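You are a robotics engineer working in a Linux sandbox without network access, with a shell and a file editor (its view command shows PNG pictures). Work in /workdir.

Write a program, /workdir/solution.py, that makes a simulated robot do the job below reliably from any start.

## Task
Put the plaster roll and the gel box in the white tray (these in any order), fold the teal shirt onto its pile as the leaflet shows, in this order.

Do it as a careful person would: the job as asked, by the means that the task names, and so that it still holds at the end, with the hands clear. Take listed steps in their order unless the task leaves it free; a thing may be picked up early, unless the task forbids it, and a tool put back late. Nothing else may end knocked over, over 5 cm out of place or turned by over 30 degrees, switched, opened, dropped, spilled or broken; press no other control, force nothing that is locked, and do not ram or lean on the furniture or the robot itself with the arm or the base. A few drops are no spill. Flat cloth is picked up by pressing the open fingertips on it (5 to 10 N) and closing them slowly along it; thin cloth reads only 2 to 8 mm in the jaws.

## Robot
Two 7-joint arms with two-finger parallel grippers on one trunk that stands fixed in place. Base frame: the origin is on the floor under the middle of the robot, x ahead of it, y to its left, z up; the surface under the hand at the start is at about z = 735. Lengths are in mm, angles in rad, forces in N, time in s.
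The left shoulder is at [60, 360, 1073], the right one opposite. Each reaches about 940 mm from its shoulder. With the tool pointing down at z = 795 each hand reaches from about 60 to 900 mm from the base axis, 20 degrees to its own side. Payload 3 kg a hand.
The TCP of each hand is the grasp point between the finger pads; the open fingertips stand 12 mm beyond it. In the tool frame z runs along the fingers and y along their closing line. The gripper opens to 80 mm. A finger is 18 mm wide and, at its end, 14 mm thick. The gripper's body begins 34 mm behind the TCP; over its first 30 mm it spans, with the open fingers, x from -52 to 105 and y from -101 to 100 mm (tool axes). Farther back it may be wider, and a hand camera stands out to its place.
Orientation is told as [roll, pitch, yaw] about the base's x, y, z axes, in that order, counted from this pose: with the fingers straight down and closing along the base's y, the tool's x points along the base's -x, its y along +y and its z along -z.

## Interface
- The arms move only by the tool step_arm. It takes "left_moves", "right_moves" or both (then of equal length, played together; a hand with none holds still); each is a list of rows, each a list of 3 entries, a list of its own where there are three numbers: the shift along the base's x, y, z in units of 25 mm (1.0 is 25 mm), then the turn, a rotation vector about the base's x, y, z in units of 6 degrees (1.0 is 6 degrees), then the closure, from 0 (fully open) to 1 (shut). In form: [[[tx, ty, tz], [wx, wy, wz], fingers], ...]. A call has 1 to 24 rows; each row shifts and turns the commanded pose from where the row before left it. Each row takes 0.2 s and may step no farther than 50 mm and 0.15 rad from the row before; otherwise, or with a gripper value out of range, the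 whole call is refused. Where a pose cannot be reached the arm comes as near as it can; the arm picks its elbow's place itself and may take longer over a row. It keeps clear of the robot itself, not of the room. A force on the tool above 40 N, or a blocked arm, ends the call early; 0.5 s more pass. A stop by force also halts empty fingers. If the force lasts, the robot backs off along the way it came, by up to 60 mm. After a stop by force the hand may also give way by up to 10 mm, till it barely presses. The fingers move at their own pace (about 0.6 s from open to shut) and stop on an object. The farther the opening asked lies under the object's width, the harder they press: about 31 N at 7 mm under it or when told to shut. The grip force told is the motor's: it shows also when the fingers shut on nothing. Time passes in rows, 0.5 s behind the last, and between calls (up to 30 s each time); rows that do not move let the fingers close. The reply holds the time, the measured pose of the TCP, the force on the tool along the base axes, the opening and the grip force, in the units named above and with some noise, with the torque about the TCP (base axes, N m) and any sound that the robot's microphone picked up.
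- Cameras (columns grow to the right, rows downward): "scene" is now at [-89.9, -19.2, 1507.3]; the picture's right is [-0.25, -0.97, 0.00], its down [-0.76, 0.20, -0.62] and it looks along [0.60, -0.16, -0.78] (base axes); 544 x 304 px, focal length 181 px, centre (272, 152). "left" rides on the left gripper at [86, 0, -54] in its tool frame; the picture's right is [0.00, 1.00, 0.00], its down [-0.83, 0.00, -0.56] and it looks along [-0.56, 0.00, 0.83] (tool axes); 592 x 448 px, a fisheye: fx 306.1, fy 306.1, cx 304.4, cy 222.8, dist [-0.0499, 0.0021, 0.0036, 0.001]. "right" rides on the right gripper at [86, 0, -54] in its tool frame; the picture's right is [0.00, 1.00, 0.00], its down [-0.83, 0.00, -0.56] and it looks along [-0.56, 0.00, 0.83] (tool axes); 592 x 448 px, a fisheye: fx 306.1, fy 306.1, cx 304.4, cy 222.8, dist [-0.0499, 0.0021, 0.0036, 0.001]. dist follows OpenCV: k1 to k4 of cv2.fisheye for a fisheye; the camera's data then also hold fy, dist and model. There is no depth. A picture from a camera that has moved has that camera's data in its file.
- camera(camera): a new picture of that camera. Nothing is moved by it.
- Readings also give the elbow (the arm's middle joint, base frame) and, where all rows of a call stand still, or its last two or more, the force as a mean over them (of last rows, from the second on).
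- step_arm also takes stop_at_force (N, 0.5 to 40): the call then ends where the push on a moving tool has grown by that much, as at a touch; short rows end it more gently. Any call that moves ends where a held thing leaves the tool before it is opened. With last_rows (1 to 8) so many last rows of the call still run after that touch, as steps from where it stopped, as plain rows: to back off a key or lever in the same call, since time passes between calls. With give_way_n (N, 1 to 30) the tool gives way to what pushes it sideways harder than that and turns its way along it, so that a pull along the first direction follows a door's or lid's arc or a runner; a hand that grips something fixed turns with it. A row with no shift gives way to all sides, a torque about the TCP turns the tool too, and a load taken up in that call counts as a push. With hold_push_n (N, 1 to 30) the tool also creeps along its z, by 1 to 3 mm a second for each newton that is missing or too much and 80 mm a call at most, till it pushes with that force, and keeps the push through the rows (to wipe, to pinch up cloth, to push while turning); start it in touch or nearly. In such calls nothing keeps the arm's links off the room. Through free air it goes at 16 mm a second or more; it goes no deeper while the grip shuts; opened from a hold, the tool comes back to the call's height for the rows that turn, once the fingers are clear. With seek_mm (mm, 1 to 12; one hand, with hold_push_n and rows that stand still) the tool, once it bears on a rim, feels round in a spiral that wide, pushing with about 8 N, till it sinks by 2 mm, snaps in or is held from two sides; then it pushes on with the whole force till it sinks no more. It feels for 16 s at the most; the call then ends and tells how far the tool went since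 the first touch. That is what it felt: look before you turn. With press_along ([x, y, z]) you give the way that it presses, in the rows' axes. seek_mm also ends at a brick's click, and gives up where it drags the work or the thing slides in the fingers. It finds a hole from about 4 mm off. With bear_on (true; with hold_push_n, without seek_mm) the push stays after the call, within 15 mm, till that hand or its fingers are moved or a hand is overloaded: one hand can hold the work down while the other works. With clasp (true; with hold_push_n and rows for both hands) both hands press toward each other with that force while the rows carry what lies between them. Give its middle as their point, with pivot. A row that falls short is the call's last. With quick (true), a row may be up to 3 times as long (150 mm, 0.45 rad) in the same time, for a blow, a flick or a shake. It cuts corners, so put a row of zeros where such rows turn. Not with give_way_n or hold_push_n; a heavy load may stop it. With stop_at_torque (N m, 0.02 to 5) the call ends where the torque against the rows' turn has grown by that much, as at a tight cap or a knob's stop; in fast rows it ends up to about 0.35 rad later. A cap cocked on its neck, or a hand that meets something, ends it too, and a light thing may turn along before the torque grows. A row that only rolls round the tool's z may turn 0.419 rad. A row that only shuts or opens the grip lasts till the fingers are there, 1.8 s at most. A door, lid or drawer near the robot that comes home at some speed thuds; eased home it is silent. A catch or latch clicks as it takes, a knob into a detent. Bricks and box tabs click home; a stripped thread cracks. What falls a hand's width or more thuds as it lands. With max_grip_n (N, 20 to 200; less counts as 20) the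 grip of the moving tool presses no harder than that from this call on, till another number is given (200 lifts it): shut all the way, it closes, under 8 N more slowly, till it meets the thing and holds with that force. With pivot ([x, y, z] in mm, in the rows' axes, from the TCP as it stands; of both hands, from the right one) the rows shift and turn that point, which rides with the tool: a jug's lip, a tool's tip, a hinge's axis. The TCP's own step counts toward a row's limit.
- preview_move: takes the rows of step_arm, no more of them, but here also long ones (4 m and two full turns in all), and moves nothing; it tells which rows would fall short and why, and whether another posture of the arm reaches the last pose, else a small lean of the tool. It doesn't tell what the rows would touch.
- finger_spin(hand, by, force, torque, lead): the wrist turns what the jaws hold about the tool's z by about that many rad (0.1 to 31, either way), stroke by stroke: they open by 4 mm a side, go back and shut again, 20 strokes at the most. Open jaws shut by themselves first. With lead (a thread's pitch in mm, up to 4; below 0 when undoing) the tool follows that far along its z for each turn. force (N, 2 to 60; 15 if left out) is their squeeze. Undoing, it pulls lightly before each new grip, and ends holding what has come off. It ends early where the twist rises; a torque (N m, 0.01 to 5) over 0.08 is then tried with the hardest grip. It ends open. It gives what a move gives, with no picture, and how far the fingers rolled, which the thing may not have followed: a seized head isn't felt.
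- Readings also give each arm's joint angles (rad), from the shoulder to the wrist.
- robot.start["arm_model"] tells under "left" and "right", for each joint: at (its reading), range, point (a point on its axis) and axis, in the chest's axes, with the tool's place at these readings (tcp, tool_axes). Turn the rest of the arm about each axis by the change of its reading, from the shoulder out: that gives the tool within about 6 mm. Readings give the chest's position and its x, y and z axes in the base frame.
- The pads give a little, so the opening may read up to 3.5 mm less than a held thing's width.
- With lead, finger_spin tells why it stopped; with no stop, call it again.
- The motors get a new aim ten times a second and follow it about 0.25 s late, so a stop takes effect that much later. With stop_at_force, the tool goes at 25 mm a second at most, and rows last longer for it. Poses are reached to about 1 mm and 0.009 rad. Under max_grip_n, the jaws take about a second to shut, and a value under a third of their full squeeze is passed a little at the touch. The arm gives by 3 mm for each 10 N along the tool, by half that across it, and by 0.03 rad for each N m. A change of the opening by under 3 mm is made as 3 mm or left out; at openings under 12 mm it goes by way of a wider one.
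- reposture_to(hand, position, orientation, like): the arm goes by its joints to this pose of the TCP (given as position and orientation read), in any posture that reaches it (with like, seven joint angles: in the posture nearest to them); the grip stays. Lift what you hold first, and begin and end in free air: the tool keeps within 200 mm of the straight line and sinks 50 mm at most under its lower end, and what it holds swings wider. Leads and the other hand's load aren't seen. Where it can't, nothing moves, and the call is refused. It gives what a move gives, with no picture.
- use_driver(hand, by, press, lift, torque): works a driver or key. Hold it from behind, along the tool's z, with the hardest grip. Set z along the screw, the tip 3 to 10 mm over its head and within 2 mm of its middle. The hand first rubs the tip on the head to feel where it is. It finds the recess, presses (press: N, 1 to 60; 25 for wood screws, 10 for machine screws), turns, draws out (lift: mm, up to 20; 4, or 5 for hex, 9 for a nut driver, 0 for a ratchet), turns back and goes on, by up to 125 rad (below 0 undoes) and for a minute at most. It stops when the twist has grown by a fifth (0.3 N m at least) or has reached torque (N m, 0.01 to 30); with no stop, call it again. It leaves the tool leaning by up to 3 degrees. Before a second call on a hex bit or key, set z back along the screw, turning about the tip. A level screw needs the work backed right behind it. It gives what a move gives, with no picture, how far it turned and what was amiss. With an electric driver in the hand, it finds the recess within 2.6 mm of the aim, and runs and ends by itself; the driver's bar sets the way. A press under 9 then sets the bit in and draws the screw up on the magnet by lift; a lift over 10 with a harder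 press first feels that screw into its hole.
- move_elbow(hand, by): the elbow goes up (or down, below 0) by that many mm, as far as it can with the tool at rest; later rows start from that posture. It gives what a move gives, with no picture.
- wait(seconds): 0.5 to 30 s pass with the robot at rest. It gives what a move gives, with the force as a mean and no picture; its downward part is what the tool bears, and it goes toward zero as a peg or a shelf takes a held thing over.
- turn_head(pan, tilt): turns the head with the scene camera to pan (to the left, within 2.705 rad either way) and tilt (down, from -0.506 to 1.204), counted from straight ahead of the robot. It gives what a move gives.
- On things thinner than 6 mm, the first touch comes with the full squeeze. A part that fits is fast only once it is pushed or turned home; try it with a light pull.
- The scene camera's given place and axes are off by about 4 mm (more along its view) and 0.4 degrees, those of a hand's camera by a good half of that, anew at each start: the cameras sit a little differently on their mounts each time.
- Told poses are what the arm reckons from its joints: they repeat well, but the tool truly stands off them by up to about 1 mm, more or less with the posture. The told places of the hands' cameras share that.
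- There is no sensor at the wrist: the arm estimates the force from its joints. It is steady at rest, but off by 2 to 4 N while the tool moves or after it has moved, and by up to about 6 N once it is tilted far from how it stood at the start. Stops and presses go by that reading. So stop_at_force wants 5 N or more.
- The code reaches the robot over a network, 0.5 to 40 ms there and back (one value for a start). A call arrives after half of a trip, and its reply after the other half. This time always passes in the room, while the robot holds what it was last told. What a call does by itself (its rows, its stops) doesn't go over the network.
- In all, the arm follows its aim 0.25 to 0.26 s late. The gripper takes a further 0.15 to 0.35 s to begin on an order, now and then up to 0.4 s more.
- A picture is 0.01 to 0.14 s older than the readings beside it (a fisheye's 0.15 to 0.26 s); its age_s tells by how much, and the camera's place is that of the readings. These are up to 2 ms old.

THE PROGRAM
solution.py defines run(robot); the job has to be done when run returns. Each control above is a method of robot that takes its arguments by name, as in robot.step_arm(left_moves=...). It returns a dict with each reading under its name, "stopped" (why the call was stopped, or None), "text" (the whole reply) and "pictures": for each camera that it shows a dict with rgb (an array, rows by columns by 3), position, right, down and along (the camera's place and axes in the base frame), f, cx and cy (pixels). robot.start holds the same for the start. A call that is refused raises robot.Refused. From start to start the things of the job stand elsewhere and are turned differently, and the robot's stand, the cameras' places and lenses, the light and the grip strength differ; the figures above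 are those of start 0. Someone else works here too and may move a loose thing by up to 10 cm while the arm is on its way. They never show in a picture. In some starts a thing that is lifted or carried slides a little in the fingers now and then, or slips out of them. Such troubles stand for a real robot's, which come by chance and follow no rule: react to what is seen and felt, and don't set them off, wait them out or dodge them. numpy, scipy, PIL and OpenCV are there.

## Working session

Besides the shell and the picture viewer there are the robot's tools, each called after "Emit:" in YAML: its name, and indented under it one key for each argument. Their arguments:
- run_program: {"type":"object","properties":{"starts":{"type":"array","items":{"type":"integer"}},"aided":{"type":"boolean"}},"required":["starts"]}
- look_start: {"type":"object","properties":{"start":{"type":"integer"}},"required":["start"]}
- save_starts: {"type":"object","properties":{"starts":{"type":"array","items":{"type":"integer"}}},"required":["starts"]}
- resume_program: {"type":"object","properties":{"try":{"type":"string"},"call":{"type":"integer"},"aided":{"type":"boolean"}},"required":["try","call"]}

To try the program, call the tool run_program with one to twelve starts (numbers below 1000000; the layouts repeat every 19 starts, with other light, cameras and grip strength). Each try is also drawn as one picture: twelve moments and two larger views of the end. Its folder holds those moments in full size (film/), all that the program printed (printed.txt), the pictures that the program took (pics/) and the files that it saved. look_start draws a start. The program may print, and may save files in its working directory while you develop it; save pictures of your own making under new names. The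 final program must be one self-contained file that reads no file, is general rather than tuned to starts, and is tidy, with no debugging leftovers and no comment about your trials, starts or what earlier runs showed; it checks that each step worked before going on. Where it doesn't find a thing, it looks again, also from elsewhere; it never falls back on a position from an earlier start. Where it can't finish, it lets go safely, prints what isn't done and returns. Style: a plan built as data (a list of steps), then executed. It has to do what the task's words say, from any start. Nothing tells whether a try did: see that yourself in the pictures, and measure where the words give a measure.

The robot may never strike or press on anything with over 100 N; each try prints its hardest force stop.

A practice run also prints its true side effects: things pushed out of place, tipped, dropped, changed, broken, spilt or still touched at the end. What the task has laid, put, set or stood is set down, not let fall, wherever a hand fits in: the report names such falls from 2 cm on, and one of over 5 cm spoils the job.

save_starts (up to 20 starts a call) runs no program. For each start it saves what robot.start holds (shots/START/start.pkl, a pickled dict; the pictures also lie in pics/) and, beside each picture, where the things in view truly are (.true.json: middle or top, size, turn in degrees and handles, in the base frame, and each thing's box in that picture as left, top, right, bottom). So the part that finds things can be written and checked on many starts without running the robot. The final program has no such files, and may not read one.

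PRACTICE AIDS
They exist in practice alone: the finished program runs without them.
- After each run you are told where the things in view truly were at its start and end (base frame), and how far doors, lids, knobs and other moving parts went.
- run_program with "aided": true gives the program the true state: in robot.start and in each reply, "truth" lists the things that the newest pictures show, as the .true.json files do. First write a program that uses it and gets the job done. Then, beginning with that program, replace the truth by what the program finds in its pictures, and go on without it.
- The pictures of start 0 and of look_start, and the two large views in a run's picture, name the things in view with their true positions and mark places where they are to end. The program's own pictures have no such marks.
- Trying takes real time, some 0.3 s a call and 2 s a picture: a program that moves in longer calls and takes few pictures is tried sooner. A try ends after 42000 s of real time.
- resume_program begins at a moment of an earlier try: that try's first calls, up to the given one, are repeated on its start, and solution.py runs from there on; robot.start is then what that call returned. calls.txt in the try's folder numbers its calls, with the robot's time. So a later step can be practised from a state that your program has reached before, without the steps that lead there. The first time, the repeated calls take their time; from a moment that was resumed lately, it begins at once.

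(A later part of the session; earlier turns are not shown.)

```bash
cd /workdir; ls; wc -l c*.py solution.py
```

```text
__pycache__
c1_base.py
c2_tray.py
c3_cloth.py
c4_plan.py
chk.py
clr.py
dev.py
e.py
e8.py
e8_old.py
er.py
fs.py
hang.py
lib.py
log.txt
logs.sh
mk.sh
mock.py
multi.py
old_c3_run16.txt
old_c3_run9.txt
osheet.py
pics
pv.py
rs.py
runs
sheet.py
shots
sm.sh
solution.py
start0
t1.py
t2.py
top.py
truth.py
v
vt.py
   336 c1_base.py
   209 c2_tray.py
   461 c3_cloth.py
    51 c4_plan.py
    16 chk.py
    14 clr.py
  1125 solution.py
  2212 total
```

```bash
cd /workdir; cat c1_base.py c2_tray.py
```

```text
"""Puts the plaster roll and the gel box in the tray, then folds the shirt onto its pile.

Lengths are in mm and angles in degrees.  Poses name the point between the fingertips.
"""
from collections import namedtuple

import cv2
import numpy as np
from scipy.ndimage import map_coordinates
from scipy.optimize import least_squares
from scipy.spatial.distance import cdist
from scipy.spatial.transform import Rotation
from scipy.stats import theilslopes

TABLE = 735.0
HANDS = ("left", "right")
SIDE = {"left": 1, "right": -1}
SHOULDER = {hand: np.array([60.0, 360.0 * side, 1073.0]) for hand, side in SIDE.items()}
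OPEN = 80.0
TIP = 12.0                      # the fingertips stand this far beyond the TCP
WRIST_REACH = 710.0             # farthest that a wrist is asked to go from its shoulder


class Trouble(Exception):
    """A step could not be done."""


# ---------------------------------------------------------------------------- geometry

def heading(angle):
    return np.array([np.cos(np.radians(angle)), np.sin(np.radians(angle))])


def bearing(vector):
    return np.degrees(np.arctan2(vector[1], vector[0]))


def wrapped(angle, period=360.0):
    return (angle + period / 2) % period - period / 2


def rectangle(length, width):
    return np.array([(1, 1), (-1, 1), (-1, -1), (1, -1)]) * (length / 2, width / 2)


def along_line(corners, spacing, closed=False):
    """Evenly spaced points on a line through the corners."""
    corners = np.vstack([corners, corners[0]]) if closed else np.asarray(corners, float)
    way = np.r_[0, np.cumsum(np.linalg.norm(np.diff(corners, axis=0), axis=1))]
    marks = np.arange(0, way[-1], spacing)
    return np.stack([np.interp(marks, way, corners[:, k]) for k in (0, 1)], axis=1)


class Place(namedtuple("Place", "x y yaw")):
    """Where a thing lies on the table: its own axes are u (along its yaw) and v (to the left)."""

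    @property
    def xy(self):
        return np.array([self.x, self.y])

    @property
    def axes(self):
        return np.array([heading(self.yaw), heading(self.yaw + 90)])

    def at(self, points):
        return np.asarray(points, float) @ self.axes + self.xy

    def local(self, points):
        return (np.asarray(points, float) - self.xy) @ self.axes.T

    def moved(self, shift):
        return Place(*(self.xy + shift), self.yaw)


class Pose(namedtuple("Pose", "x y z yaw pitch roll opening", defaults=(0.0, 0.0, 0.0, OPEN))):
    """A hand's fingertips, the tool's angles from straight down, and the opening asked."""

    @property
    def xy(self):
        return np.array([self.x, self.y])

    @property
    def turn(self):
        return Rotation.from_euler("xyz", [self.roll, self.pitch, self.yaw], degrees=True)

    @property
    def pointing(self):
        return self.turn.apply([0.0, 0.0, -1.0])

    @property
    def tcp(self):
        return np.array(self[:3]) - TIP * self.pointing

    def but(self, **changes):
        return self._replace(**changes)

    def moved(self, shift=(0.0, 0.0), up=0.0, **changes):
        return self._replace(x=self.x + shift[0], y=self.y + shift[1], z=self.z + up, **changes)

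    def toward(self, other, share):
        return Pose(*(np.array(self) + (np.array(other) - np.array(self)) * share))


def reaches(hand, pose):
    """Whether the wrist stays within the arm's length of the shoulder."""
    flange = pose.tcp - 207 * pose.pointing
    back = SHOULDER[hand] - flange
    across = back - pose.pointing * (back @ pose.pointing)
    return np.linalg.norm(back - 88 * across / np.linalg.norm(across)) <= WRIST_REACH


def leaned(hand, pose, most=18):
    """The pose with the least lean about the closing line that brings it into reach."""
    for lean in range(0, most + 1, 2):
        for pitch in (pose.pitch - lean, pose.pitch + lean):
            if reaches(hand, pose.but(pitch=pitch)):
                return pose.but(pitch=pitch)
    return pose.but(pitch=pose.pitch - most)


# ---------------------------------------------------------------------------- the arms

PARKED = {"left": Pose(430, 330, 1020), "right": Pose(430, -400, 1020)}


class Arms:
    """Moves the hands through lists of poses and keeps the newest readings."""

    def __init__(self, robot):
        self.robot = robot
        self.readings = robot.start
        self.opening = {hand: OPEN for hand in HANDS}

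    def pose(self, hand):
        roll, pitch, yaw = np.degrees(self.readings[hand + "_orientation"])
        tcp = Pose(*self.readings[hand + "_position"], yaw, pitch, roll, self.opening[hand])
        return Pose(*(np.array(tcp[:3]) + TIP * tcp.pointing), *tcp[3:])

    def width(self, hand):
        return self.readings[hand + "_width"]

    def move(self, ways, step=48.0, **options):
        """Takes each hand named through its poses, the hands in step with each other."""
        tracks = {hand: [self.pose(hand)] for hand in ways}
        for goals in zip(*ways.values()):
            legs = [(track[-1], goal) for track, goal in zip(tracks.values(), goals)]
            count = max(self.rows_needed(begin, end, step) for begin, end in legs)
            for track, (begin, end) in zip(tracks.values(), legs):
                track += [begin.toward(end, (k + 1) / count) for k in range(count)]
        length = len(next(iter(tracks.values()))) - 1
        for first in range(0, length, 24):
            parts = {hand: track[first:first + 25] for hand, track in tracks.items()}
            moves = {hand + "_moves": [self.row(a, b) for a, b in zip(part, part[1:])]
                     for hand, part in parts.items()}
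            self.readings = self.robot.step_arm(**moves, **options)
            self.opening.update({hand: part[-1].opening for hand, part in parts.items()})
            if self.readings["stopped"] or any(np.linalg.norm(self.pose(hand).xy - part[-1].xy) > 12
                                               for hand, part in parts.items()):
                return False
        return True

    @staticmethod
    def rows_needed(begin, end, step):
        turn = np.linalg.norm(np.array(end[3:6]) - np.array(begin[3:6]))
        if abs(end.yaw - begin.yaw) > 1:
            turn *= 1.0 + abs(np.sin(np.radians(max(abs(begin.pitch), abs(end.pitch))))) / 2
        shift = np.linalg.norm(np.array(end[:3]) - np.array(begin[:3]))
        return max(1, int(np.ceil(shift / step)), int(np.ceil(turn / 8.4)))

    @staticmethod
    def row(begin, end):
        turn = (end.turn * begin.turn.inv()).as_rotvec(degrees=True)
        closure = float(np.clip(1 - end.opening / OPEN, 0, 1))
        return [((end.tcp - begin.tcp) / 25).tolist(), (turn / 6).tolist(), closure]

    def untwist(self, hand):
        """Brings an arm whose joints have wound up back to its plain posture, elbow up."""
        joints, pose = self.readings[hand + "_joint angles"], self.pose(hand)
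        if abs(joints[2]) < 0.7 and abs(joints[4]) < 1.0:
            return
        way = SIDE[hand] * np.radians(bearing(pose.xy - SHOULDER[hand][:2]))
        plain = [-way, 0.2, 0.0, 2.0, 0.0, 1.0, SIDE[hand] * np.radians(pose.yaw) - way]
        try:
            self.readings = self.robot.reposture_to(hand=hand, position=list(self.readings[hand + "_position"]),
                                                    orientation=list(self.readings[hand + "_orientation"]),
                                                    like=[float(angle) for angle in plain])
        except self.robot.Refused:
            pass

    def travel(self, goals, rest=0):
        """A move high through free air, which has to arrive, with some still rows at its end."""
        for _ in range(3):
            arrived = self.move({hand: [goal] * (1 + rest) for hand, goal in goals.items()})
            if self.readings["stopped"]:
                self.rise(height=950)
            for hand in goals:
                self.untwist(hand)
            if arrived:
                return
        raise Trouble("an arm could not get where it had to go")

    def rise(self, hands=HANDS, height=880.0):
        """Lifts the hands straight up, clear of all that stands on the table."""
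        low = {hand: [self.pose(hand).but(z=height)] for hand in hands if self.pose(hand).z < height - 5}
        if low:
            self.move(low)

    def park(self, hands=HANDS):
        self.rise()
        away = {hand: PARKED[hand] for hand in hands
                if np.abs(np.subtract(self.pose(hand), PARKED[hand])).max() > 8}
        if away:
            self.travel(away)

    def picture(self, hand):
        return self.robot.camera(camera=hand)["pictures"][hand]

    def look(self, hand, point, height=1065.0):
        """A picture from over a point of the table, with the other hand out of the way."""
        self.park([other for other in HANDS if other != hand])
        goal = Pose(point[0], point[1], height, pitch=15)
        while not reaches(hand, goal):
            goal = goal.moved(-10 * heading(bearing(goal.xy - SHOULDER[hand][:2])))
        self.travel({hand: goal}, rest=4)
        return self.picture(hand)


# ---------------------------------------------------------------------------- pictures

GRIPPER_IN_PICTURE = np.array([
    (0, 380), (80, 380), (135, 288), (215, 288), (215, 345), (170, 405), (440, 405),
    (398, 345), (398, 288), (478, 288), (535, 380), (592, 380), (592, 448), (0, 448)])


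def project(picture, points):
    """Columns and rows at which a hand's fisheye camera shows points of the base frame."""
    rays = points - np.array(picture["position"])
    x, y, z = (rays @ np.array(picture[axis]) for axis in ("right", "down", "along"))
    radius = np.hypot(x, y) + 1e-9
    angle = np.arctan2(radius, z)
    bent = angle * np.polyval([*picture["dist"][::-1], 1.0], angle ** 2) / radius
    return picture["cx"] + picture["f"] * bent * x, picture["cy"] + picture["fy"] * bent * y


class Map:
    """A picture redrawn on a level plane: rows run along x and columns along y."""

    def __init__(self, picture, z, centre, half, scale=1.0):
        self.z, self.scale = z, scale
        self.camera = np.array(picture["position"], float)
        self.origin = np.asarray(centre, float) - half
        ticks = np.arange(0, 2 * half, scale)
        x, y = np.meshgrid(self.origin[0] + ticks, self.origin[1] + ticks, indexing="ij")
        columns, rows = (a.astype(np.float32) for a in project(picture, np.dstack([x, y, 0 * x + z])))
        usable = np.zeros(picture["rgb"].shape[:2], np.uint8)
        cv2.circle(usable, (int(picture["cx"]), int(picture["cy"])), 300, 1, -1)
        cv2.fillPoly(usable, [GRIPPER_IN_PICTURE], 0)
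        usable[:2] = usable[:, :2] = usable[:, -2:] = 0
        self.seen = cv2.remap(usable, columns, rows, cv2.INTER_NEAREST) > 0
        self.rgb = cv2.remap(picture["rgb"].astype(np.float32), columns, rows, cv2.INTER_LINEAR)

    def points(self, mask):
        return np.argwhere(mask) * self.scale + self.origin

    def sample(self, field, points):
        cells = (np.asarray(points) - self.origin) / self.scale
        return map_coordinates(np.asarray(field, np.float32), np.moveaxis(cells, -1, 0),
                               order=1, mode="nearest")

    def hues(self, blur=1.2):
        """Red over green and green over blue, as logarithms, whatever the brightness."""
        red, green, blue = np.log(cv2.GaussianBlur(self.rgb, (0, 0), blur / self.scale) + 4).transpose(2, 0, 1)
        return red - green, green - blue

    def hues_off_table(self):
        """The hues less those of the bare table, which fills most of the map."""
        redness, yellowness = self.hues()
        bare = self.seen & ~self.teal() & (self.rgb.min(axis=2) > 0.7 * np.median(self.rgb[self.seen]))
        return redness - np.median(redness[bare]), yellowness - np.median(yellowness[bare])

    def teal(self):
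        redness, yellowness = self.hues()
        return (redness < -0.3) & (redness + yellowness < -0.16) & self.seen

    def lowered(self, points, z):
        """Where the map shows points that truly lie at the height z."""
        share = (self.camera[2] - self.z) / (self.camera[2] - z)
        return self.camera[:2] + (points - self.camera[:2]) * share

    def distance(self, mask):
        """Distance from the mask's edge, below zero inside it."""
        inside, outside = (cv2.distanceTransform(m.astype(np.uint8), cv2.DIST_L2, 5) for m in (mask, ~mask))
        return np.where(mask, 0.5 - inside, outside - 0.5) * self.scale

    def match(self, mask, outline, yaws, band=24.0, within=1000.0, cell=4.0):
        """The place where the mask best fills the outline and leaves a band round it free."""
        field = cv2.resize(np.where(mask, 1.0, -1.0 * self.seen).astype(np.float32), None,
                           fx=self.scale / cell, fy=self.scale / cell, interpolation=cv2.INTER_AREA)
        middle = (outline.min(axis=0) + outline.max(axis=0)) / 2
        half = int((np.linalg.norm(outline - middle, axis=1).max() + band) / cell) + 1
        off_centre = np.hypot(*(np.indices(field.shape) + 0.5 - len(field) / 2)) * cell
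        field = np.pad(field, half)
        best = (-1.0, None)
        for yaw in yaws:
            corners = Place(0, 0, yaw).at(outline - middle) / cell + half
            shape = np.zeros((2 * half + 1,) * 2, np.uint8)
            cv2.fillPoly(shape, [np.round(corners[:, ::-1]).astype(np.int32)], 1)
            ring = (cv2.distanceTransform(1 - shape, cv2.DIST_L2, 3) * cell <= band) & (shape == 0)
            weights = (shape / shape.sum() - ring / ring.sum()).astype(np.float32) / 2
            scores = cv2.matchTemplate(field, weights, cv2.TM_CCORR)
            _, score, _, (column, row) = cv2.minMaxLoc(scores, np.uint8(off_centre <= within))
            if score > best[0]:
                centre = Place(*(self.origin + (np.array([row, column]) + 0.5) * cell), yaw)
                best = (score, Place(*centre.at(-middle), yaw))
        return best

    def fit(self, mask, edge, guess):
        """The place that lays the edge points on the mask's edge, and the share that lie on it."""
        distance = self.distance(mask)

        def gaps(values):
            points = Place(*values).at(edge)
            return self.sample(distance, points) * self.sample(self.seen, points)

        values = np.array(guess, float)
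        for slack in (8.0, 2.5):
            values = least_squares(gaps, values, loss="cauchy", f_scale=slack, x_scale=(1, 1, 0.3),
                                   diff_step=None, jac="3-point").x
        return Place(*values), np.mean(np.abs(gaps(values)) < 5)

    def run_of(self, mask, starts, direction, longest):
        """How far the mask goes on from each start in a direction."""
        marks = np.arange(0.0, longest)
        inside = self.sample(mask, starts[:, None] + marks[:, None] * direction) > 0.5
        return np.where(inside.all(axis=1), longest, np.argmin(inside, axis=1) - 0.5)


# ---------------------------------------------------------------------------- the tray

TRAY = rectangle(160, 130)
TRAY_INSIDE = np.array([75.0, 60.0])    # half the length and width of its floor
TRAY_FLOOR = TABLE + 4
TRAY_RIM = TABLE + 30

# One way that a thing can lie: its outline from above, its height and its width across v.
Lie = namedtuple("Lie", "outline height width round")
Thing = namedtuple("Thing", "name slot colour lies")
Sighting = namedtuple("Sighting", "place lie")

ROLL = Thing("plaster roll", (40, 0),
             lambda redness, yellowness: (redness > 0.13) & (yellowness > 0.04) & (yellowness < 2 * redness + 0.1),
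             [Lie(22 * heading(np.arange(0, 360, 15)).T, 25, 44, True), Lie(rectangle(44, 25), 36, 25, False)])
BOX = Thing("gel box", (-30, 0),
            lambda redness, yellowness: (yellowness > 0.45) & (redness < 0.22) & (redness > -0.25),
            [Lie(rectangle(85, 32), 26, 32, False), Lie(rectangle(85, 26), 32, 26, False)])
THINGS = (ROLL, BOX)
LOOKOUTS = ((545, 130), (470, 0), (640, 130), (480, 270), (640, -60), (540, -250), (420, 130))


def in_tray(tray, points):
    return bool(np.all(np.abs(tray.local(points)) < TRAY_INSIDE + 5))


def spot_tray(picture, near, within, yaws=range(-90, 90, 6)):
    """How much like the tray the best patch that is whiter than the table looks, and its place."""
    view = Map(picture, TRAY_RIM, near, 300, 1.5)
    redness, yellowness = view.hues_off_table()
    whiteness = -(redness + yellowness)
    coloured = (np.hypot(redness, yellowness) > 0.3) | (whiteness < -0.12)
    view.seen &= cv2.dilate(coloured.astype(np.uint8), np.ones((5, 5))) == 0
    best = (-1.0, None, None)
    for least in (0.025, 0.05, 0.08, 0.13):
        mask = (whiteness > least) & view.seen
        best = max(best, (*view.match(mask, TRAY, yaws, 16, within), mask), key=lambda entry: entry[0])
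    score, guess, mask = best
    tray, share = view.fit(mask, along_line(TRAY, 4, closed=True), guess)
    return score * (share > 0.45), tray


def follow_tray(picture, tray):
    """The tray's place now.  With things in it, it shows less clearly, so only a plain move counts."""
    stayed, _ = spot_tray(picture, tray.xy, 6, [tray.yaw])
    moved, there = spot_tray(picture, tray.xy, 130)
    return there if moved > max(0.6, stayed + 0.08) else tray


def spot_thing(picture, thing, near, tray, slack=3.0):
    """The thing's place and lie in a picture, or None: a patch of its colour, size and shape."""
    view = Map(picture, TABLE + 25, near, 300)
    mask = (thing.colour(*view.hues_off_table()) & view.seen).astype(np.uint8)
    mask = cv2.morphologyEx(cv2.morphologyEx(mask, cv2.MORPH_OPEN, np.ones((2, 2))), cv2.MORPH_CLOSE, np.ones((5, 5)))
    count, labels, stats, _ = cv2.connectedComponentsWithStats(mask)
    ways = heading(np.arange(0, 360, 10))
    best = (slack, None)
    for label in range(1, count):
        patch = labels == label
        if not 500 < stats[label, cv2.CC_STAT_AREA] < 6000 or (cv2.dilate(patch.astype(np.uint8), np.ones((5, 5))) > view.seen).any():
            continue
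        points = view.points(patch)
        extents = (points @ ways).max(axis=0)
        middle = points.mean(axis=0)
        long_way = bearing(np.linalg.eigh(np.cov(points.T))[1][:, 1])
        foot = TRAY_FLOOR if in_tray(tray, [middle]) else TABLE
        for rank, lie in enumerate(thing.lies):
            def misfit(values):
                corners = Place(*values).at(lie.outline)
                shown = np.vstack([view.lowered(corners, z) for z in (foot, foot + lie.height)])
                return (shown @ ways).max(axis=0) - extents

            result = least_squares(misfit, (*middle, long_way))
            error = np.sqrt(np.mean(result.fun ** 2)) + 0.8 * rank
            if error < best[0]:
                best = (error, Sighting(Place(*result.x), lie))
    return best[1]


def find_tray(job):
    for height, likeness in ((1065, 0.72), (990, 0.66)):
        for point in LOOKOUTS:
            score, tray = spot_tray(job.arms.look("left", point, height), np.add(point, (40, 0)), 220)
            if score > likeness:
                job.tray = tray
                return
    raise Trouble("the tray was not found")


def survey_things(job, wanted):
    """Looks from one place after another till the wanted thing has been seen."""
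    sightings = {}
    for count, point in enumerate(LOOKOUTS * 2):
        picture = job.arms.look("left", point, 1065 if count < len(LOOKOUTS) else 990)
        if count == 0:
            job.tray = follow_tray(picture, job.tray)
        for thing in THINGS:
            sighting = spot_thing(picture, thing, np.add(point, (40, 0)), job.tray, 3.0 + 0.3 * count)
            if sighting:
                sightings.setdefault(thing.name, sighting)
        if wanted.name in sightings:
            return sightings
    raise Trouble(f"the {wanted.name} was not found")


def covered_by(sighting):
    """Points all over the patch of table that a thing covers."""
    rim = along_line(sighting.lie.outline, 4, closed=True)
    return sighting.place.at(np.vstack([rim * share for share in (1.0, 0.7, 0.35)]))


def finger_prints(lie):
    """Points round the two fingers as they stand open beside a thing."""
    return along_line(rectangle(18, lie.width + 38), 4, closed=True)


def free_slot(tray, thing, lie, taken):
    """A place in the tray with room for the thing and the fingers, near its usual one."""
    footprint = np.vstack([covered_by(Sighting(Place(0, 0, 0), lie)), finger_prints(lie)])
    usual_yaw = 0 if lie.round else 90

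    def merit(slot):
        points = slot.at(footprint)
        room = min(10, (TRAY_INSIDE - np.abs(points)).min(), cdist(tray.at(points), taken).min())
        return room - np.linalg.norm(slot.xy - thing.slot) / 50 - 0.5 * (slot.yaw != usual_yaw)

    slot = max((Place(u, v, yaw) for u in range(-50, 51, 10) for v in range(-30, 31, 10) for yaw in (0, 90)), key=merit)
    return Place(*tray.at(slot.xy), tray.yaw + slot.yaw)


def easy_yaw(hand, yaw):
    """Of the two tool yaws that close along the same line, the one well within the wrist's range."""
    middle = -45 * SIDE[hand]
    return middle + wrapped(yaw - middle, 180)


def grasp_of(hand, sighting, obstacles):
    """The pose that takes a thing by its width, with the fingers clear of its neighbours."""
    place, lie = sighting

    def merit(yaw):
        return min(25, cdist(Place(*place.xy, yaw).at(finger_prints(lie)), obstacles).min()) - abs(yaw) / 20

    yaw = max(range(-90, 91, 10), key=merit) if lie.round else place.yaw
    return leaned(hand, Pose(*place.xy, TABLE + 10, easy_yaw(hand, yaw), opening=lie.width + 20))


def pick_up(job, hand, thing, sighting, obstacles):
    """Looks at the thing from close by, then grips it.  Gives how it lies, or None if it was missed."""
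    arms = job.arms
    arms.park([other for other in HANDS if other != hand])
    for _ in range(4):
        grasp = grasp_of(hand, sighting, obstacles)
        arms.travel({hand: leaned(hand, grasp.but(z=860))}, rest=4)
        closer = spot_thing(arms.picture(hand), thing, grasp.xy, job.tray, 5.0)
        if closer is None:
            return None
        off, sighting = np.linalg.norm(closer.place.xy - grasp.xy), closer
        if off < 10:
            break
    grasp = grasp_of(hand, sighting, obstacles)
    if not (arms.move({hand: [grasp.but(z=TABLE + 50)]}) and arms.move({hand: [grasp]}, stop_at_force=10)):
        return None
    arms.move({hand: [grasp.but(opening=0)]}, max_grip_n=20)
    return sighting.lie if abs(arms.width(hand) - sighting.lie.width) < 9 else None


def open_on(arms, hand, width):
    """Opens the fingers a little wider than what they hold, and sees that they have."""
    for extra in (10, 14, 20):
        arms.move({hand: [arms.pose(hand).but(opening=min(OPEN, width + extra))]}, max_grip_n=200)
        if arms.width(hand) > width + 5:
            return


def carry(arms, hand, slot):
    """Takes the held thing just over the tray's rim to the slot and lowers it till it touches."""
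    begin, width = arms.pose(hand), arms.width(hand)
    end = leaned(hand, Pose(*slot.xy, begin.z + TRAY_FLOOR - TABLE - 1, easy_yaw(hand, slot.yaw), opening=0))
    lifted = begin.moved(up=42)
    over = end.but(z=lifted.z)
    arrived = arms.move({hand: [lifted, lifted.but(yaw=end.yaw, pitch=end.pitch), over]}, step=35)
    if arms.width(hand) < width - 8:
        return
    if arrived:
        arms.move({hand: [end]}, stop_at_force=8)
    if arms.pose(hand).z > end.z + 12:
        arms.move({hand: [arms.pose(hand).but(z=lifted.z), lifted]}, step=35)
        arms.move({hand: [begin]}, stop_at_force=8)


def put_in_tray(job, thing):
    """Moves the thing into the tray, and again from wherever it lies till it is seen in there."""
    arms = job.arms
    for _ in range(7):
        sightings = survey_things(job, thing)
        sighting = sightings.pop(thing.name)
        if in_tray(job.tray, covered_by(sighting)):
            return
        rim = job.tray.at(along_line(TRAY, 4, closed=True))
        obstacles = np.vstack([rim, *map(covered_by, sightings.values())])
        hand = "left" if reaches("left", grasp_of("left", sighting, obstacles)) else "right"
        lie = pick_up(job, hand, thing, sighting, obstacles)
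        if lie:
            carry(arms, hand, free_slot(job.tray, thing, lie, obstacles))
        open_on(arms, hand, max(arms.width(hand), sighting.lie.width))
        arms.rise()
    raise Trouble(f"the {thing.name} would not go into the tray")
```

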